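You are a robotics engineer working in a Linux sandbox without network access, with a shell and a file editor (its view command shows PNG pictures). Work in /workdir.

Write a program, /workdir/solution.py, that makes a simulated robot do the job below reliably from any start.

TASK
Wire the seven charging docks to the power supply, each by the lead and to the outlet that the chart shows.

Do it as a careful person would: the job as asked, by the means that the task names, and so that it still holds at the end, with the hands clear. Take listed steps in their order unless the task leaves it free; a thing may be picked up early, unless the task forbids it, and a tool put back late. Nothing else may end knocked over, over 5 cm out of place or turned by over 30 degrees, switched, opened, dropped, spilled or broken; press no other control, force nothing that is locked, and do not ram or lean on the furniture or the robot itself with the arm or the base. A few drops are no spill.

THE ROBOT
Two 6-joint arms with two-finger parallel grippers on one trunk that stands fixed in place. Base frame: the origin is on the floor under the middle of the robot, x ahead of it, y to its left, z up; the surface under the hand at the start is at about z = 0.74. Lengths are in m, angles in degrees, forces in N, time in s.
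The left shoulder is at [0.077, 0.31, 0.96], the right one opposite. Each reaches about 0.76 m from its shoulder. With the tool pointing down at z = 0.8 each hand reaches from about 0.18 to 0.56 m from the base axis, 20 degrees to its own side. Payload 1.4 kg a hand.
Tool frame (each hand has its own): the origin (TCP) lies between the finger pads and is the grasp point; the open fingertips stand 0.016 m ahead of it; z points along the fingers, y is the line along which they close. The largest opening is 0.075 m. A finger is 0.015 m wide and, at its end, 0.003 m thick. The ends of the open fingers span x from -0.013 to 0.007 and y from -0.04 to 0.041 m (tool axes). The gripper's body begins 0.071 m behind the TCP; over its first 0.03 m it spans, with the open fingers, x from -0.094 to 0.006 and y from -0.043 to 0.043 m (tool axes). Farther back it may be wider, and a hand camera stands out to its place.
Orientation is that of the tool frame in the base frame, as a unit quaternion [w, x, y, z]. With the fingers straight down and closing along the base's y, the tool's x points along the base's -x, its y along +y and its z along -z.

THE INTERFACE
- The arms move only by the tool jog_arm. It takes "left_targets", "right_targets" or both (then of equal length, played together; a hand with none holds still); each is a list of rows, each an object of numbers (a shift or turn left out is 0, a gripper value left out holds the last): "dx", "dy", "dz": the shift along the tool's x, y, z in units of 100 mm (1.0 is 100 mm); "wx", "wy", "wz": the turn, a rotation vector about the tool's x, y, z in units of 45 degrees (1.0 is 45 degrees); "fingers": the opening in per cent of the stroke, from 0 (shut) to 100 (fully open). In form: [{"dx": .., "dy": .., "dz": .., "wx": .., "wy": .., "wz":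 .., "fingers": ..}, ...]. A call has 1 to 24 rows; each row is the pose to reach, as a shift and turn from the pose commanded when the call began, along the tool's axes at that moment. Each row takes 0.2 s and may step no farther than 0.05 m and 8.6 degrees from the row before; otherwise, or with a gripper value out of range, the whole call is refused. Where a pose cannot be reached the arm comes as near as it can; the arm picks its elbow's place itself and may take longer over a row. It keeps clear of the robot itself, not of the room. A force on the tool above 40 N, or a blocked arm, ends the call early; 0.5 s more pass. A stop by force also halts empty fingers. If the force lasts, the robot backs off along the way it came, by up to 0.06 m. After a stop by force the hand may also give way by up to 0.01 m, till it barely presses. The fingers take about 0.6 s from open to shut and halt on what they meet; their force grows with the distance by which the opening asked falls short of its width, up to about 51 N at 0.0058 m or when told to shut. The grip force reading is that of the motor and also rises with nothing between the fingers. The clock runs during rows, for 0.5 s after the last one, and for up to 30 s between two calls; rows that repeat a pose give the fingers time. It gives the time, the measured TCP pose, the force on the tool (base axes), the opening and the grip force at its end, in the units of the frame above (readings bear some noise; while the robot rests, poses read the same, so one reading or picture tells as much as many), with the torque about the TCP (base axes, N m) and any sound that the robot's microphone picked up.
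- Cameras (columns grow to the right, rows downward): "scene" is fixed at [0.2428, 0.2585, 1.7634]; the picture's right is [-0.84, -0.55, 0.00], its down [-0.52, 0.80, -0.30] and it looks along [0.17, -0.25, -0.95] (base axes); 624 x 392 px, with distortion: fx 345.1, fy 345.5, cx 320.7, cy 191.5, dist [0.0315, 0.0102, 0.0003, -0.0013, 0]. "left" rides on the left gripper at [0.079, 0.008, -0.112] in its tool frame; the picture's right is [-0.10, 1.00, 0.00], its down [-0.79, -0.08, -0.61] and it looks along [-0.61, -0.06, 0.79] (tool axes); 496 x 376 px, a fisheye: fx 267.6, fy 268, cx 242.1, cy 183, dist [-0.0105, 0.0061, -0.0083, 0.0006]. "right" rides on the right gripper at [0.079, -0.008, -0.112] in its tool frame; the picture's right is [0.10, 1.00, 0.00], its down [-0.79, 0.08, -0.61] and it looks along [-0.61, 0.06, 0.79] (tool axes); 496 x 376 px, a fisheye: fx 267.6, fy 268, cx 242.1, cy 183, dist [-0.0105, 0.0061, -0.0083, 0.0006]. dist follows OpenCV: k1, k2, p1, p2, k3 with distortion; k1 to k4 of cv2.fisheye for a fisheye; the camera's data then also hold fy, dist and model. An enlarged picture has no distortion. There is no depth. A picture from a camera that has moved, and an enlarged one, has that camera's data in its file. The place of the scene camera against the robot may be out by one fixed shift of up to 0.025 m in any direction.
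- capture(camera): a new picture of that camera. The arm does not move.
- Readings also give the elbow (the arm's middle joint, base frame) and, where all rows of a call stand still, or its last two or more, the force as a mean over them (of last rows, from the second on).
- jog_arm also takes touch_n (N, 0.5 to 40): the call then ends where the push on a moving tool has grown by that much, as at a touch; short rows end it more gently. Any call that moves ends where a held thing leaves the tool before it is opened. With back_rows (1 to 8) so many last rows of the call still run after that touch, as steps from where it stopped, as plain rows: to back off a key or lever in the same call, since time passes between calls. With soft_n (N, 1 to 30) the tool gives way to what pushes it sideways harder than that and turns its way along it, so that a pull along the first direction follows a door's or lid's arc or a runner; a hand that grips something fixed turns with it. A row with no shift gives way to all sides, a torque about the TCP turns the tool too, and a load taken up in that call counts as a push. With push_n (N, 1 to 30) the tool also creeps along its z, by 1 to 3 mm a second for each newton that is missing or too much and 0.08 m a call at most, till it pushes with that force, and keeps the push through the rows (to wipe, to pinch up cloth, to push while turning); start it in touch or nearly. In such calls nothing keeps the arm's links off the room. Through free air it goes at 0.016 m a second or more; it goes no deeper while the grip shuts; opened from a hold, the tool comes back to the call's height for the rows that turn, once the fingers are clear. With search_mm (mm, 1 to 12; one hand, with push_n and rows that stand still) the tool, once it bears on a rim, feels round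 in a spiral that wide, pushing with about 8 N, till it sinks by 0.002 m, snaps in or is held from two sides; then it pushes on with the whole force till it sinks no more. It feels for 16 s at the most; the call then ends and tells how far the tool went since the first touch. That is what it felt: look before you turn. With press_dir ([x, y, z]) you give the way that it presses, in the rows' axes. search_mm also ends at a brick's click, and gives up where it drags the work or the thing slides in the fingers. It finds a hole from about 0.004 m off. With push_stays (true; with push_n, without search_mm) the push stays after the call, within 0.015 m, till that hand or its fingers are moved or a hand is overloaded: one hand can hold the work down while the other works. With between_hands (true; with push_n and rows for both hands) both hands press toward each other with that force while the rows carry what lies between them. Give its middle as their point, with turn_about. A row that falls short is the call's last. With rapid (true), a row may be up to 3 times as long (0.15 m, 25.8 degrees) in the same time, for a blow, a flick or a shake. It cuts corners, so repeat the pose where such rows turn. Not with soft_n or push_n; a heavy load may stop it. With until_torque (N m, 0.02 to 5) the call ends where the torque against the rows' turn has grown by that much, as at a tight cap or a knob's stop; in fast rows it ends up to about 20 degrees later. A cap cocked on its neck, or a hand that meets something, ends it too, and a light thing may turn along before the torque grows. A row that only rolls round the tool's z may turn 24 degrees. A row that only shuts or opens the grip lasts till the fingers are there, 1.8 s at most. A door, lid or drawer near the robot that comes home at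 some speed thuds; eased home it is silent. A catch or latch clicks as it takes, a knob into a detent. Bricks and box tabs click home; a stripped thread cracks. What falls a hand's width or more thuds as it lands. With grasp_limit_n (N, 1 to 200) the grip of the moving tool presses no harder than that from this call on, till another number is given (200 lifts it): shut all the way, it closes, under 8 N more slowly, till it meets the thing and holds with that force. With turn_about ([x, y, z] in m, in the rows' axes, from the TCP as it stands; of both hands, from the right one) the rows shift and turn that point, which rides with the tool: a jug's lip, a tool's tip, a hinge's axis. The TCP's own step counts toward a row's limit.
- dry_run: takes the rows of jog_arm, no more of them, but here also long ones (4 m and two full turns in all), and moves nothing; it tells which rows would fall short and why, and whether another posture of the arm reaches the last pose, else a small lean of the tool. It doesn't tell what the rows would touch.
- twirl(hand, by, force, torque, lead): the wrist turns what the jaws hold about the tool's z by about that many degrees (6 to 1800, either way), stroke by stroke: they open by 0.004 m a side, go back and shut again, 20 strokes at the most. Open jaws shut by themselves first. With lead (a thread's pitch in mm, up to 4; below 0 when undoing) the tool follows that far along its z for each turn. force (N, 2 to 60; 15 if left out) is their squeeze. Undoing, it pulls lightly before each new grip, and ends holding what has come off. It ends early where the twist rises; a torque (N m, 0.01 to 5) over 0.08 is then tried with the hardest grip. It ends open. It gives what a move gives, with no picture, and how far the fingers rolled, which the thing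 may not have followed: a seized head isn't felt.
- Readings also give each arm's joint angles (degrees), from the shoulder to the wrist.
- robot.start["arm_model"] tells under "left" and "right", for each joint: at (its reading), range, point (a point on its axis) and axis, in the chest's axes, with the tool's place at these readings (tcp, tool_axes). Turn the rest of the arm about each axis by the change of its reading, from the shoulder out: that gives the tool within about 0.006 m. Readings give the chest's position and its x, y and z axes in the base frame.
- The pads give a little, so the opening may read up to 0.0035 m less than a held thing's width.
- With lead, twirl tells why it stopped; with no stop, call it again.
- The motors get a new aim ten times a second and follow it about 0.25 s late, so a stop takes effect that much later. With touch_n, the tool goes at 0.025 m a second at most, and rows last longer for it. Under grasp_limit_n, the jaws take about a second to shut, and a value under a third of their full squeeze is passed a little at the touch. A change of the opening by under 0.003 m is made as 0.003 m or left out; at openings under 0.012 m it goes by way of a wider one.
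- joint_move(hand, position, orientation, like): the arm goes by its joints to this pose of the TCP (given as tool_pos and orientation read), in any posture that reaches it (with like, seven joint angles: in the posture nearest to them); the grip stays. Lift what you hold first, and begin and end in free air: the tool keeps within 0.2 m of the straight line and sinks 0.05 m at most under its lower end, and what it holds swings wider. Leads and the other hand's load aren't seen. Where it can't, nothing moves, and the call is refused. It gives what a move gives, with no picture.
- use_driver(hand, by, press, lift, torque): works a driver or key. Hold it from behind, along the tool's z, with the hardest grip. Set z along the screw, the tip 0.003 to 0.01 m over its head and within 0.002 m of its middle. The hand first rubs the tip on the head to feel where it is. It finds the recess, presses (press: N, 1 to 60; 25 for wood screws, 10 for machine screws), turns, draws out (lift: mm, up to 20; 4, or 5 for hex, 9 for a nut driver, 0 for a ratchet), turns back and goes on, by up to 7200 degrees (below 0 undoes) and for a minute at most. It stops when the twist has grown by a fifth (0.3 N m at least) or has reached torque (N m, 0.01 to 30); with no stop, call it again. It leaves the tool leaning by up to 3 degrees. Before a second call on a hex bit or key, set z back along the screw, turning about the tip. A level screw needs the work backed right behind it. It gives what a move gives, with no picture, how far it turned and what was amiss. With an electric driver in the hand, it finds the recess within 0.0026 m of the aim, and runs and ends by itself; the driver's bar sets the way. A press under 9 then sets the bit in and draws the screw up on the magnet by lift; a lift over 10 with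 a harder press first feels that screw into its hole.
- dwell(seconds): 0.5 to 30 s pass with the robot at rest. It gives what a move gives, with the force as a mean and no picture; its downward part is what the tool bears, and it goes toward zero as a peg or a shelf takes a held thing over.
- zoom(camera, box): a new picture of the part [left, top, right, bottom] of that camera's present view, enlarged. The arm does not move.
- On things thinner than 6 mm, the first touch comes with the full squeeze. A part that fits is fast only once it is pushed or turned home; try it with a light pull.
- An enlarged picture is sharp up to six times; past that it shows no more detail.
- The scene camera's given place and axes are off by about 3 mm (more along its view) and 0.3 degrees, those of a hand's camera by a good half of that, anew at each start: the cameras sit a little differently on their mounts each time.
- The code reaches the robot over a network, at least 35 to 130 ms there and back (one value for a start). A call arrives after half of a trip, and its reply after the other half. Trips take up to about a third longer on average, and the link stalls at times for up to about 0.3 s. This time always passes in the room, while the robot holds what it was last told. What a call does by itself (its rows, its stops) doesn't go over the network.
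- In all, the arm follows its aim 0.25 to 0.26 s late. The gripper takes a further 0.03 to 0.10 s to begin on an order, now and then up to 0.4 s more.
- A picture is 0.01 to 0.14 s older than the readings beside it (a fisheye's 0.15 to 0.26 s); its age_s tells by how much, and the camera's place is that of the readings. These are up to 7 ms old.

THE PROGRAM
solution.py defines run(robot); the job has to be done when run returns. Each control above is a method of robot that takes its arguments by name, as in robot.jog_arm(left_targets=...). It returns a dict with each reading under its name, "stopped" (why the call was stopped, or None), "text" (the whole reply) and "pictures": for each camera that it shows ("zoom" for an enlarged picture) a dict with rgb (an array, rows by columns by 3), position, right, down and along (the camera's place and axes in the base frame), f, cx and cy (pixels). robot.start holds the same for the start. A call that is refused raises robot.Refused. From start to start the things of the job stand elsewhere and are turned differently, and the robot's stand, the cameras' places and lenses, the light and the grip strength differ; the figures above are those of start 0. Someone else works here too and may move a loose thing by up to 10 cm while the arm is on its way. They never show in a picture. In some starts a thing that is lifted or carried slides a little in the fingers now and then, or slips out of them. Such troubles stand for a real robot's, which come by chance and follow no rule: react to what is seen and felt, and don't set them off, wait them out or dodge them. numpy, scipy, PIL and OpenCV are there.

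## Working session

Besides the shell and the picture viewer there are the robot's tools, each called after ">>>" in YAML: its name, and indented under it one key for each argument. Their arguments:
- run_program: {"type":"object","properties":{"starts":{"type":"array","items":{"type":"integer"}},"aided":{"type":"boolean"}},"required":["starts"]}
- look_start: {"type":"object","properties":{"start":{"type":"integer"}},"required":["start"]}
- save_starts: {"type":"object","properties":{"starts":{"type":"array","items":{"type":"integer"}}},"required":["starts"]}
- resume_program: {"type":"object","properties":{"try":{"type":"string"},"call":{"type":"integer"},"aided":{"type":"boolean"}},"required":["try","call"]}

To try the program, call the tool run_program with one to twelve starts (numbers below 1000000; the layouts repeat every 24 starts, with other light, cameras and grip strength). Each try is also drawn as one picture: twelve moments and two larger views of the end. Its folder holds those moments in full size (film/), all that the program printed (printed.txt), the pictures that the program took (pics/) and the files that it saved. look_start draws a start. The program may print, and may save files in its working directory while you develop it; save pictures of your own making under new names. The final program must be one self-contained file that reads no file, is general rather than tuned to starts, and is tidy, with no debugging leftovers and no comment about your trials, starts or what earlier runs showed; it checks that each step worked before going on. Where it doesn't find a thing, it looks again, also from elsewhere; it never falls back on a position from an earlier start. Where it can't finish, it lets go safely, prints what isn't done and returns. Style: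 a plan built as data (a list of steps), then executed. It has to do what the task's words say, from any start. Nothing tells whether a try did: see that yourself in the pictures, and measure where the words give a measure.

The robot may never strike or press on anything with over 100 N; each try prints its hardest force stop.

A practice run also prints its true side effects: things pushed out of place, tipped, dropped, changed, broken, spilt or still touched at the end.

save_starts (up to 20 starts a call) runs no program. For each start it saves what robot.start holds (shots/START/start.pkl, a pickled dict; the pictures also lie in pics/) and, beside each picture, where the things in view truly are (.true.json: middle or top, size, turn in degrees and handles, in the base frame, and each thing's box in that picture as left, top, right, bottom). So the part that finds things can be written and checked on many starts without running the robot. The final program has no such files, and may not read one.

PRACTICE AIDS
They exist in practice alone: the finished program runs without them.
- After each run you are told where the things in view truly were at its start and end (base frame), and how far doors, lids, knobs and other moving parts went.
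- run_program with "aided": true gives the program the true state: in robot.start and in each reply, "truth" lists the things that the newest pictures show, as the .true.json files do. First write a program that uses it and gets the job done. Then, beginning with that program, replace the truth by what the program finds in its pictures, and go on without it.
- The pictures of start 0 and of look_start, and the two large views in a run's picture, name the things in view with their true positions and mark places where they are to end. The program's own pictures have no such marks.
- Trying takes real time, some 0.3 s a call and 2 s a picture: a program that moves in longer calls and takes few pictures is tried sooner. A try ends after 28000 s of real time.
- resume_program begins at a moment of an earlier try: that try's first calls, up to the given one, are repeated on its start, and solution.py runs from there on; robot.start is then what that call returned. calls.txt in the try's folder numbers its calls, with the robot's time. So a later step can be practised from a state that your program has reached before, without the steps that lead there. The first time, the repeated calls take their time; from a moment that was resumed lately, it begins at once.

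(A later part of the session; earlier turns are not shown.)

```bash
cd /workdir; wc -l src/*; cat dev/build.sh; cat src/a_base.py src/b_station.py
```

```text
  143 src/a_base.py
  122 src/b_station.py
  183 src/c_plugs.py
  288 src/d_arm.py
   70 src/e_cell.py
  188 src/f_hand.py
  327 src/g_job.py
 1321 total
#!/bin/bash
cd /workdir
cat src/[a-z]_*.py dev/tail_rec.py > solution.py
echo "MODE='${1:-A}'" >> solution.py
python3 -m py_compile solution.py
"""Wire seven charging docks to the power supply as the chart shows.

All geometry is in the station frame: its origin is the mouth of outlet 4, x points into the
sockets, y to the left and z up. The hand cameras place themselves in that frame by the sockets
and the print round them, so the errors of the arm's own readings drop out.
"""
import contextlib
import itertools

import cv2
import numpy as np
from scipy import ndimage
from scipy.optimize import least_squares
from scipy.spatial.transform import Rotation

MM = 0.001
DEG = np.pi / 180

# The docks from left to right, and the chart: outlet, lead, dock.
DOCKS = ("torch", "radio", "scanner", "scrubber", "mister", "battery", "pager")
CHART = ((1, "red", "radio"), (2, "green", "torch"), (3, "blue", "scrubber"),
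         (4, "white", "scanner"), (5, "purple", "battery"), (6, "orange", "pager"),
         (7, "yellow", "mister"))

# Sizes of the station.
TABLE = -25 * MM
DOCK_FACE, DOCK_LEVEL = 75 * MM, 55 * MM
SOCKETS = {f"outlet {k + 1}": np.array([0, (3 - k) * 40 * MM, 0]) for k in range(7)}
SOCKETS.update({f"{name} dock": np.array([DOCK_FACE, (3 - k) * 90 * MM, DOCK_LEVEL])
                for k, name in enumerate(DOCKS)})
HOLES = np.array(list(SOCKETS.values()))


def on_station(spots, margin=0.0):
    """Whether spots of the table lie under or behind the supply or the docks' riser."""
    x, y = spots[..., 0] + margin, np.abs(spots[..., 1]) - margin
    return ((x > 0) & (y < 150 * MM)) | (x > 70 * MM)


class Trouble(Exception):
    """A step did not work out; the text says why."""


# ---------------------------------------------------------------------------------- geometry

def pose(rotation=np.eye(3), position=(0, 0, 0)):
    T = np.eye(4)
    T[:3, :3], T[:3, 3] = rotation, position
    return T


def turn(vector):
    return cv2.Rodrigues(np.asarray(vector, float))[0]


def turn_vector(rotation):
    return Rotation.from_matrix(rotation).as_rotvec()


def squared_up(matrix):
    u, _, v = np.linalg.svd(matrix)
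    return u @ v


def unit(vector):
    return vector / np.linalg.norm(vector, axis=-1, keepdims=True)


def apply(T, points):
    return np.asarray(points) @ T[:3, :3].T + T[:3, 3]


def nudged(T, step):
    """T shifted by step[:3] and turned about its own origin by step[3:], in outer axes."""
    return pose(turn(step[3:]) @ T[:3, :3], T[:3, 3] + step[:3])


def shifted(T, shift):
    return pose(T[:3, :3], T[:3, 3] + shift)


def difference(A, B):
    """The step that nudges B to A."""
    return np.r_[A[:3, 3] - B[:3, 3], turn_vector(A[:3, :3] @ B[:3, :3].T)]


def distance(A, B):
    return np.linalg.norm(A[:3, 3] - B[:3, 3])


def tool_pose(position, tilt, heading=0.0):
    """The tool with its fingers leaning by tilt from straight down toward the heading."""
    return pose(turn([0, 0, heading]) @ turn([0, -tilt, 0]) @ np.diag([-1.0, 1.0, -1.0]), position)


def camera_pose(picture):
    axes = np.array([picture["right"], picture["down"], picture["along"]], float).T
    return pose(squared_up(axes), picture["position"])


class View:
    """An enlarged picture and the pose of its camera."""

    def __init__(self, picture, camera):
        self.rgb = picture["rgb"].astype(np.float32)
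        self.grey = np.log(self.rgb.mean(axis=2) + 4)
        self.focal = float(picture["f"])
        self.centre = np.array([picture["cx"], picture["cy"]], float)
        self.camera = camera

    def local(self, points):
        return (np.asarray(points) - self.camera[:3, 3]) @ self.camera[:3, :3]

    def project(self, points):
        local = self.local(points)
        return local[..., :2] / np.maximum(local[..., 2:], 1e-3) * self.focal + self.centre

    def rays(self, pixels):
        flat = (np.asarray(pixels) - self.centre) / self.focal
        return np.concatenate([flat, np.ones_like(flat[..., :1])], axis=-1) @ self.camera[:3, :3].T

    def on_plane(self, pixels, axis, level):
        rays, eye = self.rays(pixels), self.camera[:3, 3]
        return eye + rays * (level - eye[axis]) / rays[..., axis:axis + 1]

    def inside(self, pixels, margin=0):
        size = np.array(self.grey.shape[::-1]) - 1
        return np.all((pixels >= margin) & (pixels <= size - margin), axis=-1)


def sample(image, pixels):
    """The image's values at pixels of any shape [..., 2]."""
    grid = np.asarray(pixels, np.float32)
    flat = grid.reshape(-1, grid.shape[-2], 2)
    values = cv2.remap(image, flat, None, cv2.INTER_LINEAR, borderMode=cv2.BORDER_REPLICATE)
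    return values.reshape(grid.shape[:-1] + image.shape[2:])


def peak_offset(before, at, after):
    """Where a parabola through three values round a peak has its top."""
    return np.clip(0.5 * (before - after) / np.minimum(before - 2 * at + after, -1e-9), -1, 1)


# ------------------------------------------------------------------------ seeing the station

def find_holes(view):
    """The middles of the dark round spots in a picture, in pixels."""
    grey = cv2.GaussianBlur(view.grey, (0, 0), 0.7)
    radii = view.focal * 3 * MM / np.geomspace(0.45, 0.12, 7)
    layers = []
    for radius in radii:
        soft = cv2.GaussianBlur(grey, (0, 0), radius / np.sqrt(2))
        xx, yy, xy = (cv2.Sobel(soft, cv2.CV_32F, *order) for order in ((2, 0), (0, 2), (1, 1)))
        layers.append(radius ** 2 / 16 * (xx + yy - np.sqrt((xx - yy) ** 2 + 4 * xy ** 2)))
    layers = np.array(layers)
    peaks = (layers == ndimage.maximum_filter(layers, size=(3, 5, 5))) & (layers > 0.04)
    angles = np.linspace(0, 2 * np.pi, 24, endpoint=False)
    fan = np.c_[np.cos(angles), np.sin(angles)][:, None] * np.linspace(0, 1.8, 19)[:, None]
    holes = []
    for layer, row, column in zip(*np.nonzero(peaks)):
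        middle, radius = np.array([column, row], float), radii[layer]
        if not view.inside(middle, 1.8 * radius):
            continue
        for _ in range(4):
            profile = sample(grey, middle + radius * fan)
            floor, rim = profile[:, :3].mean(), profile[:, 10:].max(axis=1)
            dark = np.clip(((floor + np.median(rim)) / 2 - profile) / 0.05 + 0.5, 0, 1)
            reach = np.minimum.accumulate(dark, axis=1).sum(axis=1) / 10
            middle = middle + 2 * radius * (reach[:, None] * fan[:, 10]).mean(axis=0)
        waves = np.abs(np.fft.rfft(reach)) / max(reach.sum(), 1e-6)
        if rim.min() - floor > 0.15 and waves[2] < 0.2 and np.linalg.norm(waves[3:]) < 0.04:
            if all(np.hypot(*(other - middle)) > 3 for other in holes):
                holes.append(middle)
    return np.array(holes).reshape(-1, 2)


def find_socket(view, middle, reach=6 * MM):
    """The pixel of a socket that is expected near a point, even if half hidden; else None."""
    grain = 0.15 * MM
    steps = np.arange(-reach - 4 * MM, reach + 4 * MM, grain)
    face = middle + np.stack(np.broadcast_arrays(0, steps, steps[:, None]), axis=-1)
    patch = cv2.GaussianBlur(sample(view.grey, view.project(face)), (0, 0), 1.5)
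    slopes = [cv2.Sobel(patch, cv2.CV_32F, *order) / 8 for order in ((1, 0), (0, 1))]
    size = np.hypot(*slopes)
    count, votes = len(steps), 0
    for angle in np.arange(0, 360, 7.5) * DEG:
        outward = np.array([np.cos(angle), np.sin(angle)])
        radial = np.maximum(slopes[0] * outward[0] + slopes[1] * outward[1], 0)
        vote = (radial / (size + 1e-6)) ** 6 * size / (size + 0.04)
        shift = np.c_[np.eye(2), -outward * 3 * MM / grain]
        votes = votes + cv2.warpAffine(vote.astype(np.float32), shift, (count, count)) / 48
    votes[np.hypot(steps, steps[:, None]) > reach] = 0
    row, column = np.unravel_index(votes.argmax(), votes.shape)
    if votes.max() < 0.3:
        return None
    top = np.maximum(votes[row - 4:row + 5, column - 4:column + 5] - 0.8 * votes.max(), 0)
    return view.project(np.tensordot(top / top.sum(), face[row - 4:row + 5, column - 4:column + 5]))


def fit_camera(view, points, pixels, prior, slack, noise=0.3):
    """Moves the view's camera till points fall on their pixels, within slack of the prior.

    Returns each point's remaining error in pixels and the information matrix of the fit.
    """
    stiffness = np.diag(1 / np.square(slack))
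    for lap in range(8):
        local, axes = view.local(points), view.camera[:3, :3]
        error = pixels - view.project(points)
        slope = np.zeros((len(points), 2, 3))
        slope[:, 0, 0] = slope[:, 1, 1] = 1
        slope[:, :, 2] = -local[:, :2] / local[:, 2:]
        slope = slope @ axes.T * (view.focal / local[:, 2, None, None])
        lever = (points - view.camera[:3, 3])[:, None]
        slope = np.concatenate([-slope, np.cross(slope, lever)], axis=2)
        size = np.linalg.norm(error, axis=1)
        weight = 1 / noise ** 2 / (1 + (size / max(2 * noise, 1.5 * np.median(size))) ** 4)
        seen = np.einsum("n,nij,nik->jk", weight, slope, slope)
        pull = np.einsum("n,nij,ni->j", weight, slope, error)
        pull += stiffness @ difference(prior, view.camera)
        view.camera = nudged(view.camera, np.linalg.solve(seen + stiffness, pull))
    return np.linalg.norm(pixels - view.project(points), axis=1), seen


def pair_up(view, holes, tolerance):
    """The sockets that a hole lies near in the picture, and those holes."""
    if len(holes) == 0:
        return np.zeros(0, int), holes
    gaps = np.linalg.norm(view.project(HOLES)[:, None] - holes, axis=2)
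    near = gaps.min(axis=1) < tolerance
    return np.flatnonzero(near), holes[gaps.argmin(axis=1)[near]]


def recognise_station(view):
    """Places a view by the pattern of the sockets, knowing only roughly how it is turned."""
    holes, prior = find_holes(view), view.camera
    slack = np.r_[[1.0] * 3, [5 * DEG] * 3]
    rays = view.rays(holes)
    flat = rays / rays[:, :1]
    options = []
    for a, b in np.ndindex(len(holes), len(holes)):
        step = flat[a] - flat[b]
        if step[1] < 0.1 or step[1] > 0.32 or abs(step[2]) > 0.3 * step[1]:
            continue
        for k in range(6):
            view.camera = pose(prior[:3, :3], HOLES[k] - flat[a] * 40 * MM / step[1])
            which, pixels = [k, k + 1], holes[[a, b]]
            for tolerance in (0.04, 0.02, 0.01, 0.003):
                fit_camera(view, HOLES[which], pixels, prior, slack)
                which, pixels = pair_up(view, holes, tolerance * view.focal)
                if len(which) < 3:
                    break
            else:
                if np.sum(which >= 7) >= 1 and np.sum(which < 7) >= 3:
                    options.append((len(which), view.camera, which, pixels))
    view.camera = prior
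    if not options:
        return None
    count, camera, which, pixels = max(options, key=lambda option: option[0])
    rivals = [n for n, other, _, _ in options if abs(other[1, 3] - camera[1, 3]) > 20 * MM]
    if count < max([6] + [n + 1 for n in rivals]):
        return None
    view.camera = camera
    return fit_camera(view, HOLES[which], pixels, prior, slack)
```

```bash
cd /workdir; cat src/c_plugs.py src/d_arm.py
```

```text
# -------------------------------------------------------------------------- seeing the plugs

# A plug's frame lies in the middle of its body, with x toward the barrel.
RADIUS, HALF = 7.5 * MM, 14.55 * MM
TIP = np.array([24 * MM, 0, 0])
HUES = {"red": 0, "orange": 23, "yellow": 50, "green": 138, "blue": 220, "purple": 275}
COLOURS = tuple(colour for _, colour, _ in CHART)


def plug_pose(x, y, z, heading, pitch=0.0):
    return pose(turn([0, 0, heading]) @ turn([0, -pitch, 0]), [x, y, z])


def heading_of(T):
    return np.arctan2(T[1, 0], T[0, 0])


def pitch_of(T):
    return np.arcsin(np.clip(T[2, 0], -1, 1))


def table_brightness(view, light, plain):
    """How bright the bare table would be at each pixel."""
    step = 6
    rows, columns = np.mgrid[:light.shape[0]:step, :light.shape[1]:step]
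    pixels = np.stack([columns, rows], axis=-1)
    spots = view.on_plane(pixels, 2, TABLE)
    bare = plain[::step, ::step] & (view.rays(pixels)[..., 2] < -0.1) & ~on_station(spots)
    values = light[::step, ::step]
    if bare.sum() < 50:
        return np.full_like(light, np.median(light))
    ground = np.full_like(values, np.percentile(values[bare], 65))
    for blur, low, high in ((14, 0.55, 1.35), (8, 0.75, 1.2), (6, 0.85, 1.12)):
        weight = (bare & (values > low * ground) & (values < high * ground)).astype(np.float32)
        total, count = (cv2.GaussianBlur(image, (0, 0), blur) for image in (values * weight, weight))
        ground = (total + 0.02 * ground) / (count + 0.02)
    return cv2.resize(ground, light.shape[::-1])


def colour_layers(view):
    """For each lead, an image that falls off at the lead's edge, and a mask of its colour."""
    if not hasattr(view, "layers"):
        rgb = cv2.GaussianBlur(view.rgb, (0, 0), 0.8)
        top = rgb.max(axis=2)
        plain = (top - rgb.min(axis=2) < 0.3 * top) & (top > 60)
        cast = np.median(rgb[plain], axis=0) if plain.sum() > 500 else np.ones(3)
        rgb = (rgb * cast.mean() / cast).astype(np.float32)
        hue, saturation, value = cv2.split(cv2.cvtColor(rgb, cv2.COLOR_RGB2HSV))
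        off = np.abs((hue - np.array(list(HUES.values()))[:, None, None] + 180) % 360 - 180)
        chroma = saturation * value
        vivid = (saturation > 0.3) & (chroma > 15)
        view.layers = {}
        for k, colour in enumerate(HUES):
            own = (off.argmin(axis=0) == k) & (off[k] < 35)
            softened = cv2.GaussianBlur(own.astype(np.float32), (0, 0), 0.7)
            view.layers[colour] = (chroma * np.minimum(1, 2 * softened), own & vivid)
        light = rgb.min(axis=2)
        ground = table_brightness(view, light, saturation < 0.2)
        view.layers["white"] = (light, (light > 1.14 * ground + 2) & (saturation < 0.2))
    return view.layers


def outline(view, plug):
    """Points on the outline of a plug's body, in the plug's frame, with their picture normals."""
    eye = apply(np.linalg.inv(plug), view.camera[:3, 3])
    facing = np.arctan2(eye[2], eye[1])
    spread = np.arccos(min(1.0, RADIUS / np.hypot(eye[1], eye[2])))
    points, tangents = [], []
    for angle in (facing - spread, facing + spread):
        for x in np.linspace(-HALF + 2 * MM, HALF - 2 * MM, 14):
            points.append([x, RADIUS * np.cos(angle), RADIUS * np.sin(angle)])
            tangents.append([1, 0, 0])
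    for end in (-1, 1):
        far_rim = end * eye[0] > HALF
        middle, span = (facing + np.pi, np.pi - spread) if far_rim else (facing, spread)
        rim = RADIUS - 0.15 * MM
        for angle in middle + span * np.linspace(-0.85, 0.85, 16):
            points.append([end * (HALF - 0.5 * MM), rim * np.cos(angle), rim * np.sin(angle)])
            tangents.append([0, -np.sin(angle), np.cos(angle)])
    points, tangents = np.array(points), np.array(tangents)
    pixels = view.project(apply(plug, points))
    along = unit(view.project(apply(plug, points + 0.1 * MM * tangents)) - pixels)
    normals = np.c_[along[:, 1], -along[:, 0]]
    outward = np.sum(normals * (pixels - view.project(plug[:3, 3])), axis=1)
    normals *= np.sign(outward)[:, None]

    # Where the strain relief leaves the body there is no edge to see.
    root, tail = view.project(apply(plug, [[-HALF, 0, 0], [-HALF - 25 * MM, 0, 0]]))
    share = np.clip((pixels - root) @ (tail - root) / np.sum((tail - root) ** 2), 0, 1)
    gap = np.linalg.norm(pixels - root - share[:, None] * (tail - root), axis=1)
    free = gap > 4.2 * MM * view.focal / view.local(plug[:3, 3])[2]
    return points[free], normals[free]


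def fit_plug(view, colour, prior, slack, reach=4 * MM):
    """Fits a plug's outline to the picture's edges, within slack (plug axes) of the prior.

    Returns the pose and the share of the outline that lies on an edge.
    """
    layer, plug, slack = colour_layers(view)[colour][0], prior, np.asarray(slack)
    step, agreement = np.zeros(6), 0.0

    def moved(step):
        return prior @ pose(turn(step[3:]), step[:3])

    for window in reach * np.array([1, 0.7, 0.45, 0.3, 0.2]) + 0.4 * MM:
        points, normals = outline(view, plug)
        pixels, scale = view.project(apply(plug, points)), view.focal / view.local(plug[:3, 3])[2]
        if not (scale > 0 and view.inside(pixels, 2).mean() > 0.7):
            return prior, 0.0
        offsets = np.arange(-np.ceil(window * scale) - 2, np.ceil(window * scale) + 2.1, 0.5)
        profile = sample(layer, pixels[:, None] + normals[:, None] * offsets[:, None])
        fall = -ndimage.gaussian_filter1d(profile, max(1.5, 0.25 * MM * scale), axis=1, order=1)
        favoured = fall * np.exp(-0.5 * (offsets / (window * scale)) ** 2)
        each, at = np.arange(len(points)), 1 + favoured[:, 1:-1].argmax(axis=1)
        strength = fall[each, at]
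        edge = offsets[at] + 0.5 * peak_offset(fall[each, at - 1], strength, fall[each, at + 1])
        trust = np.clip(strength / max(0.5 * np.percentile(strength, 75), 1.0), 0, 1)
        trust *= view.inside(pixels, 2)
        found = pixels + normals * edge[:, None]

        def misses(step):
            return np.sum((view.project(apply(moved(step), points)) - found) * normals, axis=1)

        noise = max(0.5, 0.15 * window * scale)
        for _ in range(4):
            miss = misses(step)
            slope = np.array([misses(step + 1e-5 * e) - miss for e in np.eye(6)]).T / 1e-5
            weight = trust ** 2 / noise ** 2 / (1 + (miss / noise) ** 2) / 4
            normal = slope.T @ (slope * weight[:, None]) + np.diag(slack ** -2.0)
            step = step - np.linalg.solve(normal, slope.T @ (weight * miss) + step / slack ** 2)
        plug = moved(step)
        agreement = np.mean((np.abs(misses(step)) < max(1.0, 0.4 * MM * scale)) & (trust > 0.4))
    return plug, agreement


def likeness(view, mask, plugs):
    """How well each of several plug poses explains a colour mask: about 1 at best."""
    plugs = np.asarray(plugs)
    axis, middle = plugs[:, None, :3, 0], plugs[:, None, :3, 3]
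    sight = unit(middle - view.camera[:3, 3])
    across = unit(np.cross(axis, sight))
    overhang = RADIUS * np.abs(np.sum(axis * sight, -1)) / np.linalg.norm(np.cross(axis, sight), axis=-1)

    def share(xs, ys, beyond=0):
        x, y = (grid.ravel() * MM for grid in np.meshgrid(xs, ys))
        x = x + beyond * overhang
        return sample(mask, view.project(middle + axis * x[..., None] + across * y[:, None])).mean(axis=1)

    body = share([-12, -6, 0, 6, 12], [-5, 0, 5])
    flanks = share([-10, -3, 3, 10], [-10, 10])
    nose = share([17, 21], [-3, 0, 3], 1)
    tail = share([-17, -20, -23], [0], -1)
    shoulders = share([-18, -22], [-6.5, 6.5], -1)
    return 0.8 * body + 0.2 * tail - 0.6 * flanks - 0.4 * nose - 0.3 * shoulders


def find_plugs(view, colour, area):
    """The plugs of one colour that lie in an area (x0, x1, y0, y1): (pose, agreement) each."""
    level = TABLE + RADIUS
    xs, ys = np.arange(area[0], area[1], MM), np.arange(area[2], area[3], MM)
    ground = np.stack(np.broadcast_arrays(xs[:, None], ys, level), axis=-1)
    pixels = view.project(ground)
    mask = colour_layers(view)[colour][1].astype(np.float32)
    flat = (sample(mask, pixels) > 0.5) & view.inside(pixels)
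    depth = cv2.GaussianBlur(ndimage.distance_transform_edt(flat).astype(np.float32), (0, 0), 1.5)
    peaks = (depth == ndimage.maximum_filter(depth, size=11)) & (depth > 3.3) & (depth < 14)
    slack = np.r_[10 * MM, 10 * MM, 2.5 * MM, 1e-6, 6 * DEG, 20 * DEG]
    plugs = []
    for x, y, _ in ground[peaks][np.argsort(-depth[peaks])][:8]:
        if any(np.hypot(*(plug[:2, 3] - (x, y))) < 12 * MM for plug, _ in plugs):
            continue
        trials = np.array([shifted(plug, plug[:3, 0] * along + plug[:3, 1] * aside)
                           for plug in (plug_pose(x, y, level, h * DEG) for h in range(0, 360, 10))
                           for along in np.arange(-12, 13, 3) * MM for aside in (-2 * MM, 0, 2 * MM)])
        scores = likeness(view, mask, trials)
        if scores.max() > 0.5:
            plug, agreement = fit_plug(view, colour, trials[scores.argmax()], slack, 3 * MM)
            if agreement > 0.5 and all(np.linalg.norm(plug[:3, 3] - p[:3, 3]) > 11 * MM for p, _ in plugs):
                plugs.append((plug, agreement))
    return plugs


# ----------------------------------------------------------------------------------- the arms

JOINTS = [0, 1, 3, 4, 5, 6]  # the readings hold a third joint that does not exist
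STIFFNESS = np.array([80, 80, 80, 10, 10, 10])  # of the joints, in N m per radian
SHOULDER_AND_ELBOW, WRIST = [0, 1, 2], [3, 4]
STROKE = 75 * MM
STAND = (0.17, 0.9)  # front and top of the robot's own stand, with a margin, in the base frame


def hand_points():
    """Points on the outside of the nearly shut fingers, the gripper's body and the camera."""
    slices = np.array(((16, -6, 6, 14), (5, -15, 6, 16), (-10, -28, 6, 19), (-30, -45, 6, 28),
                       (-55, -66, 6, 40), (-71, -94, 6, 45), (-101, -94, 6, 50)))
    slices = np.vstack([slices, (slices[1:] + slices[:-1]) / 2, (-88, 60, 95, 30), (-125, 60, 110, 30)])
    return np.array([(x, side * half, z) for z, front, back, half in slices
                     for x in np.linspace(front, back, 4) for side in np.linspace(-1, 1, 5)]) * MM


HAND = hand_points()


class Arm:
    """One arm with its camera. It moves to true poses in the station frame.

    The true pose is base @ chain(joints + offsets), with the base, the joints' offsets and the
    camera's mount learned from every picture that shows the station.
    """

    def __init__(self, robot, name):
        self.robot, self.name = robot, name
        self.side = 1 if name == "left" else -1
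        start = robot.start
        model = start["arm_model"][name]
        chest = pose(squared_up(np.array(start["chest axes"]).T), start["chest position"])
        self.zero = np.array(model["at"])[JOINTS] * DEG
        self.limits = np.array(model["range"])[JOINTS].T * DEG
        self.pivots = apply(chest, np.array(model["point"])[JOINTS])
        self.axes = unit(np.array(model["axis"])[JOINTS] @ chest[:3, :3].T)
        self.home = chest @ pose(squared_up(np.array(model["tool_axes"]).T), model["tcp"])
        self.errors = np.zeros(18)
        self.sightings = []
        self.friction = np.array([0.42, 1.15, 1.0, 0.92, 0.62, 0.55]) * DEG
        self.bias = np.zeros(6)  # how far the command leads a joint in the middle of its friction
        self.strain = 0.0  # how far a load has bent the wrist in the last move
        self.command = None  # the commanded pose, where it is known
        self.partner = self
        self.sounds = ""
        self.read(start)
        self.lens = start["pictures"][name]
        self.mount = np.linalg.inv(self.chain(self.joints)[0]) @ camera_pose(self.lens)

    # Kinematics.

    def chain(self, joints):
        """The tool's pose in the base frame at these joint angles, and its Jacobian."""
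        T, axes, pivots = np.eye(4), [], []
        for axis, pivot, angle in zip(self.axes, self.pivots, joints - self.zero):
            axes.append(T[:3, :3] @ axis)
            pivots.append(apply(T, pivot))
            R = turn(axis * angle)
            T = T @ pose(R, pivot - R @ pivot)
        T = T @ self.home
        return T, np.vstack([np.cross(axes, T[:3, 3] - np.array(pivots)).T, np.transpose(axes)])

    def solve(self, T, joints):
        """The joint angles for a pose in the base frame, and whether they reach it."""
        for _ in range(30):
            reached, jacobian = self.chain(joints)
            error = difference(T, reached)
            if np.abs(error).max() < 1e-5:
                return joints, True
            step = np.linalg.solve(jacobian.T @ jacobian + 1e-5 * np.eye(6), jacobian.T @ error)
            joints = np.clip(joints + step * min(1, 0.5 / np.abs(step).max()), *self.limits)
        return joints, False

    def true_poses(self, joints, errors):
        """The true poses of the tool and of the camera."""
        tool = pose(turn(errors[3:6]), errors[:3]) @ self.chain(joints + errors[6:12])[0]
        return tool, tool @ pose(turn(errors[15:]), errors[12:15]) @ self.mount

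    @property
    def base(self):
        return pose(turn(self.errors[3:6]), self.errors[:3])

    @property
    def tool(self):
        return self.true_poses(self.joints, self.errors)[0]

    @property
    def camera(self):
        return self.true_poses(self.joints, self.errors)[1]

    def joints_for(self, T, near=None):
        offsets = self.errors[6:12]
        near = self.joints if near is None else near
        joints, reached = self.solve(np.linalg.inv(self.base) @ T, near + offsets)
        return joints - offsets, reached

    def slope(self, joints, point):
        """How a point of the tool moves in the station frame with each joint."""
        T, jacobian = self.chain(joints + self.errors[6:12])
        return self.base[:3, :3] @ (jacobian[:3] + np.cross(jacobian[3:].T, T[:3, :3] @ point).T)

    def reaches(self, T):
        """Whether a true pose leaves room to the joints' limits and to the robot itself."""
        joints, reached = self.joints_for(T, np.array([0, 35, 100, 25, 90, 0]) * DEG)
        low, high = self.limits + np.array([[3, 72, 26, 3, 3, 3], [-3, -3, -14, -2, -3, -3]]) * DEG
        x, _, z = apply(self.chain(joints)[0], HAND).T
        return bool(reached and np.all((low < joints) & (joints < high)) and np.all((x > STAND[0]) | (z > STAND[1])))

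    # Readings and calibration.

    def read(self, reply):
        w, x, y, z = reply[f"{self.name}_orientation"]
        T = pose(Rotation.from_quat([x, y, z, w]).as_matrix(), reply[f"{self.name}_tool_pos"])
        self.angles = reply[f"{self.name}_joint angles"]
        self.joints = self.solve(T, np.array(self.angles)[JOINTS] * DEG)[0]
        self.width = reply[f"{self.name}_width"]
        self.sounds += str(reply.get("heard", ""))

    def learn(self, camera, information):
        """Takes in one more true camera pose, measured at the present joint angles."""
        floor = np.diag(np.r_[[0.4 * MM] * 3, [0.13 * DEG] * 3] ** 2)
        spread = np.linalg.inv(information + np.diag([1e2] * 3 + [1e1] * 3)) + floor
        self.sightings.append((self.joints, camera, np.linalg.cholesky(np.linalg.inv(spread)).T))
        scale = np.r_[[1.0] * 3, 1 * DEG, 1 * DEG, 20 * DEG, 0.2 * DEG, [0.8 * DEG] * 2,
                      [3 * DEG] * 3, [1.5 * MM] * 3, [0.2 * DEG] * 3]

        def misfit(errors):
            return np.array([weight @ difference(seen, self.true_poses(joints, errors)[1])
                             for joints, seen, weight in self.sightings])

        for _ in range(3 if len(self.sightings) < 4 else 1):
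            miss = misfit(self.errors)
            slope = np.array([(misfit(self.errors + 1e-6 * e) - miss).ravel() for e in np.eye(18)]).T / 1e-6
            size = np.linalg.norm(miss, axis=1)
            weight = np.repeat(1 / (1 + (size / (8 + 2 * np.median(size))) ** 2), 6)
            if len(self.sightings) < 8:
                weight[:] = 1
            normal = slope.T @ (slope * weight[:, None]) + np.diag(scale ** -2)
            pull = slope.T @ (weight * miss.ravel()) + self.errors / scale ** 2
            self.errors = self.errors - np.linalg.solve(normal, pull)

    def look(self, points=None, box=None):
        """An enlarged picture round these points of the station frame, or of this box."""
        if box is None:
            local = apply(np.linalg.inv(self.camera), points)
            radial = np.maximum(np.hypot(local[:, 0], local[:, 1]), 1e-9)
            bent = np.arctan2(radial, local[:, 2]) / radial * self.lens["f"]
            pixels = local[:, :2] * bent[:, None] + (self.lens["cx"], self.lens["cy"])
            size = np.array(self.lens["rgb"].shape[1::-1])
            low, high = (np.clip(corner, 0, size) for corner in (pixels.min(axis=0), pixels.max(axis=0)))
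            half = np.maximum((high - low) / 2, 40)
            middle = np.clip((low + high) / 2, half, size - half)
            box = np.r_[middle - half, middle + half]
        picture = self.robot.zoom(camera=self.name, box=[int(round(side)) for side in box])["pictures"]["zoom"]
        self.joints = self.solve(camera_pose(picture) @ np.linalg.inv(self.mount), self.joints)[0]
        return View(picture, self.camera)

    # Motion.

    def settle(self):
        """Commands the pose that the arm is in. Returns whether the robot took that."""
        self.command = self.chain(self.joints)[0]
        x, y, z, w = Rotation.from_matrix(self.command[:3, :3]).as_quat().tolist()
        try:
            self.read(self.robot.joint_move(hand=self.name, position=self.command[:3, 3].tolist(),
                                            orientation=[w, x, y, z], like=list(self.angles)))
        except self.robot.Refused as refusal:
            say("settle refused", refusal)
            return False
        return True

    def jog(self, rows):
        """Plays rows. Returns whether they ran to the end; a stop resets both arms' commands."""
        reply = self.robot.jog_arm(**{f"{self.name}_targets": rows})
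        self.read(reply)
        if reply["stopped"] or "out of reach" in reply["text"]:
            say("  stop:", reply["stopped"] or reply["text"][reply["text"].find("out of reach"):][:150])
            self.command = self.partner.command = None
            self.partner.read(reply)
            return False
        return True

    def send(self, commands, opening=None):
        """Plays commanded poses (base frame). Returns whether they ran to the end."""
        known = self.command is not None or self.settle()
        steps, last = [], self.command
        for T in commands:
            gap = difference(T, last)
            count = int(max(np.linalg.norm(gap[:3]) / 0.045, np.linalg.norm(gap[3:]) / (8 * DEG))) + 1
            steps += [nudged(last, gap * (k + 1) / count) for k in range(count)]
            last = T
        for first in range(0, len(steps), 24):
            rows = []
            for T in steps[first:first + 24]:
                local = np.linalg.inv(self.command) @ T
                values = np.r_[local[:3, 3] / 0.1, turn_vector(local[:3, :3]) / (45 * DEG)]
                rows.append(dict(zip(("dx", "dy", "dz", "wx", "wy", "wz"), values.tolist())))
                if opening is not None:
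                    rows[-1]["fingers"] = 100 * opening / STROKE
            self.command = T
            if not self.jog(rows):
                return False
        if not known:
            self.command = None
        return True

    def track(self, path, free=True, opening=None):
        """Follows a path of joint angles, leading each joint by the lag that its friction causes."""
        commands, last, way = [], self.joints, np.zeros(6)
        for joints in path:
            moving = np.abs(joints - last) > 0.04 * DEG
            way = np.where(moving, np.sign(joints - last), way)
            last = np.where(moving, joints, last)
            commands.append(self.chain(np.clip(joints + self.bias + way * self.friction, *self.limits))[0])
        if not self.send(commands, opening):
            return False
        short = (path[-1] - self.joints) * np.abs(way)
        self.strain = np.abs(self.bias + short)[WRIST].max()
        if free:
            self.bias = np.clip(self.bias + 0.6 * np.clip(short, -1.5 * DEG, 1.5 * DEG), -4 * DEG, 4 * DEG)
            self.friction = np.clip(self.friction + 0.1 * way * np.clip(short, -0.4 * DEG, 0.25 * DEG),
                                    0.2 * DEG, 1.6 * DEG)
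        return True

    def move(self, *targets, pace=30 * MM, **options):
        """Goes along straight lines through true poses, pace metres a row, and ends gently."""
        marks, lengths, last = [self.joints], [0.0], self.tool
        for target in targets:
            gap = difference(target, last)
            rows = max(np.linalg.norm(gap[:3]) / pace, np.linalg.norm(gap[3:]) / (6.5 * DEG))
            count = int(rows) + 2
            for k in range(count):
                joints, reached = self.joints_for(nudged(last, gap * (k + 1) / count), marks[-1])
                lengths.append(lengths[-1] + max(rows / count, np.abs(joints - marks[-1]).max() / (8 * DEG), 1e-6))
                marks.append(joints)
            last = target
        if not reached:
            raise Trouble(f"the {self.name} arm does not reach there")
        steady = np.linspace(0, lengths[-1], int(lengths[-1]) + 2)[1:]
        stops = np.r_[steady[:-1], steady[-1] - np.array([0.5, 0.2, 0.05, 0]) * steady[0]]
        path = np.array([np.interp(stops, lengths, column) for column in np.transpose(marks)]).T
        if not self.track(path, **options):
            raise Trouble(f"the {self.name} arm was stopped on its way")

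    def joints_toward(self, point, goal, which, axes):
        """Joint angles that bring a point of the tool to goal along some axes, by some joints."""
        joints = self.joints.copy()
        for _ in range(3):
            error = goal - apply(self.true_poses(joints, self.errors)[0], point)
            joints[which] += np.linalg.lstsq(axes @ self.slope(joints, point)[:, which], axes @ error, rcond=None)[0]
        return joints

    def creep(self, point, goal, free=True):
        """Takes a point of the tool a short way to goal with the wrist held still."""
        step = self.joints_toward(point, goal, SHOULDER_AND_ELBOW, np.eye(3)) - self.joints
        step[np.abs(step) < 0.06 * DEG] = 0
        self.track([self.joints + step * share for share in (0.1, 0.35, 0.65, 0.9, 1)], free)

    def trim(self, point, goal, axes, tolerance=0.6 * MM):
        """Brings a point of the tool to goal along two axes by the wrist, which moves finely."""
        for _ in range(5):
            if np.abs(axes @ (goal - apply(self.tool, point))).max() < tolerance:
                break
            step = np.clip(self.joints_toward(point, goal, WRIST, axes) - self.joints, -3 * DEG, 3 * DEG)
            step[np.abs(step) < 0.1 * DEG] = 0
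            self.track([self.joints + step] * 2)

    def press(self, target, point, forces):
        """Holds a true pose while a point of the tool pushes along x with these forces in turn.

        Each joint is led by just the angle that its spring needs, so the tool does not tip.
        """
        joints = self.joints_for(target)[0]
        lead = self.slope(joints, point)[0] / STIFFNESS
        self.send([self.chain(joints + self.bias + lead * force)[0] for force in forces])

    def relax(self):
        """Takes all push off the joints."""
        self.bias = np.clip(self.bias, -0.3 * DEG, 0.3 * DEG)
        if self.command is not None or not self.settle():
            self.send([self.chain(self.joints)[0]] * 2)

    def grip(self, opening):
        self.jog([{"fingers": 100 * opening / STROKE}] * 2)
```

```bash
cd /workdir; cat src/e_cell.py src/f_hand.py
```

```text
# ------------------------------------------------------------------- getting to know the place

TILT = 30 * DEG
UP = np.array([0, 0, 1.0])
WIDE = (95, 20, 395, 320)  # a part of the hand camera's picture round the fingers
# The supply, the docks on their riser and the devices in them: front, half width, top.
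BLOCKS = np.array([(0, 152, 20), (70, 325, 40), (75, 305, 70), (108, 300, 160)]) * MM


def box_round(middle, reach):
    return np.asarray(middle) + np.array(list(np.ndindex(2, 2, 2))) * 2 * np.asarray(reach) - reach


def clearance(tool, plugged=()):
    """How far the hand stays from the station and the plugs in these sockets; below 0 if it hits."""
    x, y, z = apply(tool, HAND).T[:, :, None]
    gaps = [np.maximum.reduce([BLOCKS[:, 0] - x, np.abs(y) - BLOCKS[:, 1], z - BLOCKS[:, 2]]).min()]
    for socket in plugged:
        face, side, level = SOCKETS[socket]
        gaps.append(np.maximum(face - 2 * HALF - x, np.hypot(y - side, z - level) - RADIUS).min())
    return min(gaps)


def take_bearings(arm, view):
    """Places a view by the sockets it shows and teaches the arm. Returns whether that worked."""
    prior = view.camera
    if len(arm.sightings) < 5:
        result = recognise_station(view)
    else:
        holes, result = find_holes(view), None
        slack = np.r_[[2 * MM] * 3, [0.6 * DEG] * 3]
        for tolerance in (0.025, 0.008, 0.003):
            which, pixels = pair_up(view, holes, tolerance * view.focal)
            result = fit_camera(view, HOLES[which], pixels, prior, slack) if len(which) >= 2 else None
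    if result is None:
        view.camera = prior
        return False
    if len(arm.sightings) == 0:
        arm.errors[:3] = view.camera[:3, 3] - prior[:3, 3]
    arm.learn(view.camera, result[1])
    return True


def park(arm):
    """Lifts a hand out of the other one's way, beside its own shoulder."""
    rest = arm.base @ tool_pose([0.30, arm.side * 0.36, 1.0], 0)
    if np.linalg.norm(arm.tool[:3, 3] - rest[:3, 3]) > 30 * MM:
        lifted = shifted(arm.tool, UP * max(0, rest[2, 3] - 0.1 - arm.tool[2, 3]))
        arm.move(lifted, rest, pace=45 * MM)


def calibrate(arm):
    """Finds the station and looks at it from several postures to learn the arm's errors."""
    for x, y, z in ((0.36, 0.08, 0.92), (0.36, -0.03, 0.92), (0.33, 0.2, 0.92), (0.3, 0.08, 0.95)):
        arm.move(arm.base @ tool_pose([x, arm.side * y, z], 25 * DEG), pace=45 * MM)
        if take_bearings(arm, arm.look(box=WIDE)):
            break
    else:
        raise Trouble(f"the {arm.name} hand does not find the power supply")
    for x, y, z, tilt, heading in ((-90, 0, 110, 35, -15), (-70, 60, 80, 20, 10), (-80, 150, 90, 35, -15),
                                   (-90, 200, 130, 20, -35), (-130, 120, 150, 10, 0), (-70, 90, 90, 35, 0),
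                                   (-60, 20, 80, 30, 0)):
        target = tool_pose(np.array([x, arm.side * y, z]) * MM, tilt * DEG, arm.side * heading * DEG)
        if arm.reaches(target):
            arm.move(target, pace=40 * MM)
            take_bearings(arm, arm.look(box=WIDE))
    if len(arm.sightings) < 5:
        raise Trouble(f"the {arm.name} hand sees too little of the station")


# ------------------------------------------------------------------------- handling one plug

OPENING = 22 * MM
GRIPPED = (12 * MM, 14.4 * MM)  # the opening that is read with a plug's body alone in the fingers
CARRY = 80 * MM  # the height at which a plug clears the station's sockets and the other leads
AT_REST = np.r_[4 * MM, 4 * MM, 1.5 * MM, 1e-6, 3 * DEG, 3 * DEG]  # slack of a plug seen before
IN_HAND = np.r_[4 * MM, 2 * MM, 1.5 * MM, 1e-6, 6 * DEG, 2 * DEG]  # slack of a held plug


def holding(tilt=TILT, behind=4 * MM, shallower=0.0, reverse=False):
    """The pose of a held plug in the tool frame, with the fingertips behind its middle."""
    plug = plug_pose(behind + 16 * MM * np.sin(tilt), 0, -12 * MM - shallower, np.pi * reverse)
    return np.linalg.inv(tool_pose([0, 0, 0], tilt)) @ plug


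def seated(socket, short=0.0):
    """The pose of a plug in a socket, or this far short of it."""
    return pose(position=SOCKETS[socket] - [HALF + short, 0, 0])


def tool_for(plug, hold):
    return plug @ np.linalg.inv(hold)


def share_taken(view, colours, plug, xs, ys, z):
    """The share of a level patch (in mm, in a plug's frame) where leads of these colours show."""
    mask = np.any([colour_layers(view)[colour][1] for colour in colours], axis=0).astype(np.float32)
    patch = np.stack(np.broadcast_arrays(np.asarray(xs)[:, None], ys, z), axis=-1) * MM
    return sample(mask, view.project(apply(plug, patch))).mean()


def covered(view, colour, plug):
    """The share of a plug's back that other leads lie over."""
    others = [other for other in COLOURS if other != colour]
    return share_taken(view, others, plug, np.arange(-12, 14), np.arange(-5, 6), 6)


def grasp(arm, colour, plug, hold, sight=UP):
    """Comes down on a plug and closes on it. Returns its pose in the hand.

    The plug may lie higher than was thought, along the line of sight on which it was seen.
    """
    arm.move(shifted(tool_for(plug, hold), UP * 75 * MM), shifted(tool_for(plug, hold), UP * 30 * MM), opening=OPENING)
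    view = arm.look(box_round(plug[:3, 3] + UP * 5 * MM, [30 * MM, 28 * MM, 17 * MM]))
    fits = [fit_plug(view, colour, shifted(plug, sight / sight[2] * rise * MM), AT_REST, 5 * MM) for rise in (0, 6, 12)]
    say("hover", *[show(p) + " %.2f" % a for p, a in fits])
    plug, agreement = max(fits, key=lambda fit: fit[1] - 0.01 * fit[0][2, 3] / MM)
    if agreement < 0.4:
        raise Trouble(f"the {colour} plug is no longer where it was")
    cradle, middle = hold[:3, 3], plug[:3, 3]
    arm.move(shifted(tool_for(plug, hold), UP * 12 * MM), pace=10 * MM)
    arm.trim(cradle, middle, plug[:3, :2].T, 1 * MM)
    arm.creep(cradle, middle, free=False)
    say("down", (apply(arm.tool, cradle) - middle) * 1000)
    arm.grip(0)
    if arm.width > GRIPPED[1]:
        say("too wide", arm.width)
        arm.grip(OPENING - 2 * MM)
        arm.creep(cradle, middle + UP * 3.5 * MM, free=False)
        arm.grip(0)
    say("grip", arm.width)
    if arm.width < GRIPPED[0]:
        raise Trouble(f"the fingers missed the {colour} plug")
    slip = (np.linalg.inv(plug) @ arm.tool @ hold)[:3, 3]
    return hold @ pose(position=-slip * [1, 0, 1])


def check_hold(arm, colour, hold, also=()):
    """Measures how the plug sits in the fingers. Returns that and the picture."""
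    if arm.width < GRIPPED[0]:
        raise Trouble(f"the {colour} plug slipped out of the fingers")
    view = arm.look(np.vstack([apply(arm.tool @ hold, box_round([0, 0, 0], [20 * MM, 16 * MM, 14 * MM])), *also]))
    plug, agreement = fit_plug(view, colour, arm.tool @ hold, IN_HAND)
    say("held", show(tool_pose([0, 0, 0], TILT) @ np.linalg.inv(arm.tool) @ plug), round(agreement, 2), "expected", show(tool_pose([0, 0, 0], TILT) @ hold), "cover %.2f" % covered(view, colour, plug), "w", arm.width)
    if agreement < 0.35:
        raise Trouble(f"the {colour} plug sits badly in the fingers")
    return np.linalg.inv(arm.tool) @ plug, view


def carry(arm, colour, hold, goal, height):
    """Takes the held plug over to goal at this height, in stages, feeling for a snagged lead."""
    start, end = (shifted(plug, UP * max(0, height - plug[2, 3])) for plug in (arm.tool @ hold, goal))
    gap = difference(end, start)
    count = int(np.linalg.norm(gap[:3]) / (70 * MM)) + 1
    for plug in [nudged(start, gap * k / count) for k in range(count + 1)] + [goal]:
        before = arm.tool
        if np.linalg.norm(difference(plug, before @ hold)[:3]) > 8 * MM:
            arm.move(tool_for(plug, hold), pace=25 * MM)
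            say("  carry", show(arm.tool @ hold), "strain %.1f" % (arm.strain / DEG))
        if arm.width < GRIPPED[0]:
            raise Trouble(f"the {colour} plug slipped out of the fingers")
        if arm.strain > 5 * DEG:
            arm.move(before, free=False)
            raise Trouble(f"the {colour} lead is snagged")


def let_go(arm):
    """Opens the fingers a little and lifts them clear."""
    arm.relax()
    arm.grip(OPENING)
    arm.move(shifted(arm.tool, UP * 25 * MM - arm.tool[:3, 2] * 15 * MM), pace=12 * MM, free=False)
    withdraw(arm)


def withdraw(arm):
    """Lifts a hand above the leads."""
    rise = UP * (115 * MM - arm.tool[2, 3])
    if rise[2] > 10 * MM:
        spots = [shifted(arm.tool, rise - [back * MM, 0, 0]) for back in (25, 0, 60, 100)]
        arm.move(next(filter(arm.reaches, spots), spots[0]))


def lay_down(arm, colour, hold, spot):
    far = np.linalg.norm(difference(spot, arm.tool @ hold)[:2]) > 80 * MM
    carry(arm, colour, hold, shifted(spot, UP * 12 * MM), 50 * MM if far else 10 * MM)
    arm.creep(hold[:3, 3], spot[:3, 3] + UP * 1 * MM, free=False)
    let_go(arm)


def push(arm, hold, mouth, depth, forces):
    """Pushes the held plug along the socket's axis. Returns how far its tip is from the mouth."""
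    tip = apply(hold, TIP)
    arm.press(tool_for(pose(position=mouth - TIP + [depth, 0, 0]), hold), tip, forces)
    say("  push", forces, (apply(arm.tool, tip) - mouth) * 1000, arm.sounds)
    return apply(arm.tool, tip) - mouth


def push_home(arm, hold, mouth):
    """Pushes ever harder while the plug stays on the socket's axis. Returns whether it snapped in."""
    for depth, forces, deepest in ((8 * MM, (4, 4), 16 * MM), (11 * MM, (8, 12, 15, 18, 20, 20), 20 * MM),
                                   (12 * MM, (12, 18, 23, 26, 26), 22 * MM)):
        off = push(arm, hold, mouth, depth, forces)
        if "snap" in arm.sounds:
            return True
        if off[0] > deepest or np.abs(off[1:]).max() > 4.5 * MM or arm.width < GRIPPED[0]:
            break
    return False


def insert(arm, colour, socket, hold):
    """Lines the held plug up with the socket by sight and pushes it in till it snaps."""
    mouth, across = SOCKETS[socket], np.eye(3)[1:]

    def line_up():
        arm.move(tool_for(seated(socket, 32 * MM), hold), tool_for(seated(socket, 22 * MM), hold), pace=8 * MM)

    carry(arm, colour, hold, seated(socket, 42 * MM), CARRY)
    line_up()
    take_bearings(arm, arm.look(box=WIDE))
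    for aside in np.array([(0, 0, 0), (0, 0, -1.5), (0, 0, 1.5), (0, 2, 0), (0, -2, 0), (0, 0, -3)]) * MM:
        hold, view = check_hold(arm, colour, hold, box_round(mouth, [0, 10 * MM, 10 * MM]))
        if np.linalg.norm(difference(arm.tool @ hold, seated(socket))[4:]) > 2.5 * DEG:
            line_up()
            hold, view = check_hold(arm, colour, hold, box_round(mouth, [0, 10 * MM, 10 * MM]))
        pixel = find_socket(view, mouth)
        goal = (mouth if pixel is None else view.on_plane(pixel, 0, mouth[0])) + aside
        tip = apply(hold, TIP)
        say("socket", pixel is not None, (goal - mouth) * 1000, "tip", (apply(arm.tool, tip) - goal) * 1000, "bias", arm.bias / DEG)
        arm.trim(tip, goal, across, 1.5 * MM)
        arm.creep(tip, goal - [3 * MM, 0, 0])
        arm.trim(tip, goal, across)
        say("near", (apply(arm.tool, tip) - goal) * 1000)
        if np.abs(across @ (apply(arm.tool, tip) - goal)).max() < 2 * MM:
            arm.sounds = ""
            arm.creep(tip, goal + [7 * MM, 0, 0], free=False)
            say("poke", (apply(arm.tool, tip) - goal) * 1000)
            if push_home(arm, hold, goal):
                return
            if push(arm, hold, goal, -10 * MM, (0, 0))[0] > 0 and arm.width > GRIPPED[0]:
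                push(arm, hold, goal, 12 * MM, (10, 18, 24, 28, 32, 32))
                return
        line_up()
    raise Trouble(f"the {colour} plug does not go into {socket}")


def free_hand(arm):
    """Lays down whatever a hand holds after a step went wrong, and lifts it."""
    x, _, z = arm.tool[:3, 3]
    if 2 * MM < arm.width < OPENING - 2 * MM and z > 5 * MM:
        back = shifted(arm.tool, [min(0, -80 * MM - x), 0, 0])
        with contextlib.suppress(Trouble):
            arm.move(back, shifted(back, UP * (TABLE + 24 * MM - z)), pace=15 * MM, free=False)
    with contextlib.suppress(Trouble):
        if arm.width < OPENING - 2 * MM or z < 20 * MM:
            let_go(arm)
        withdraw(arm)
```

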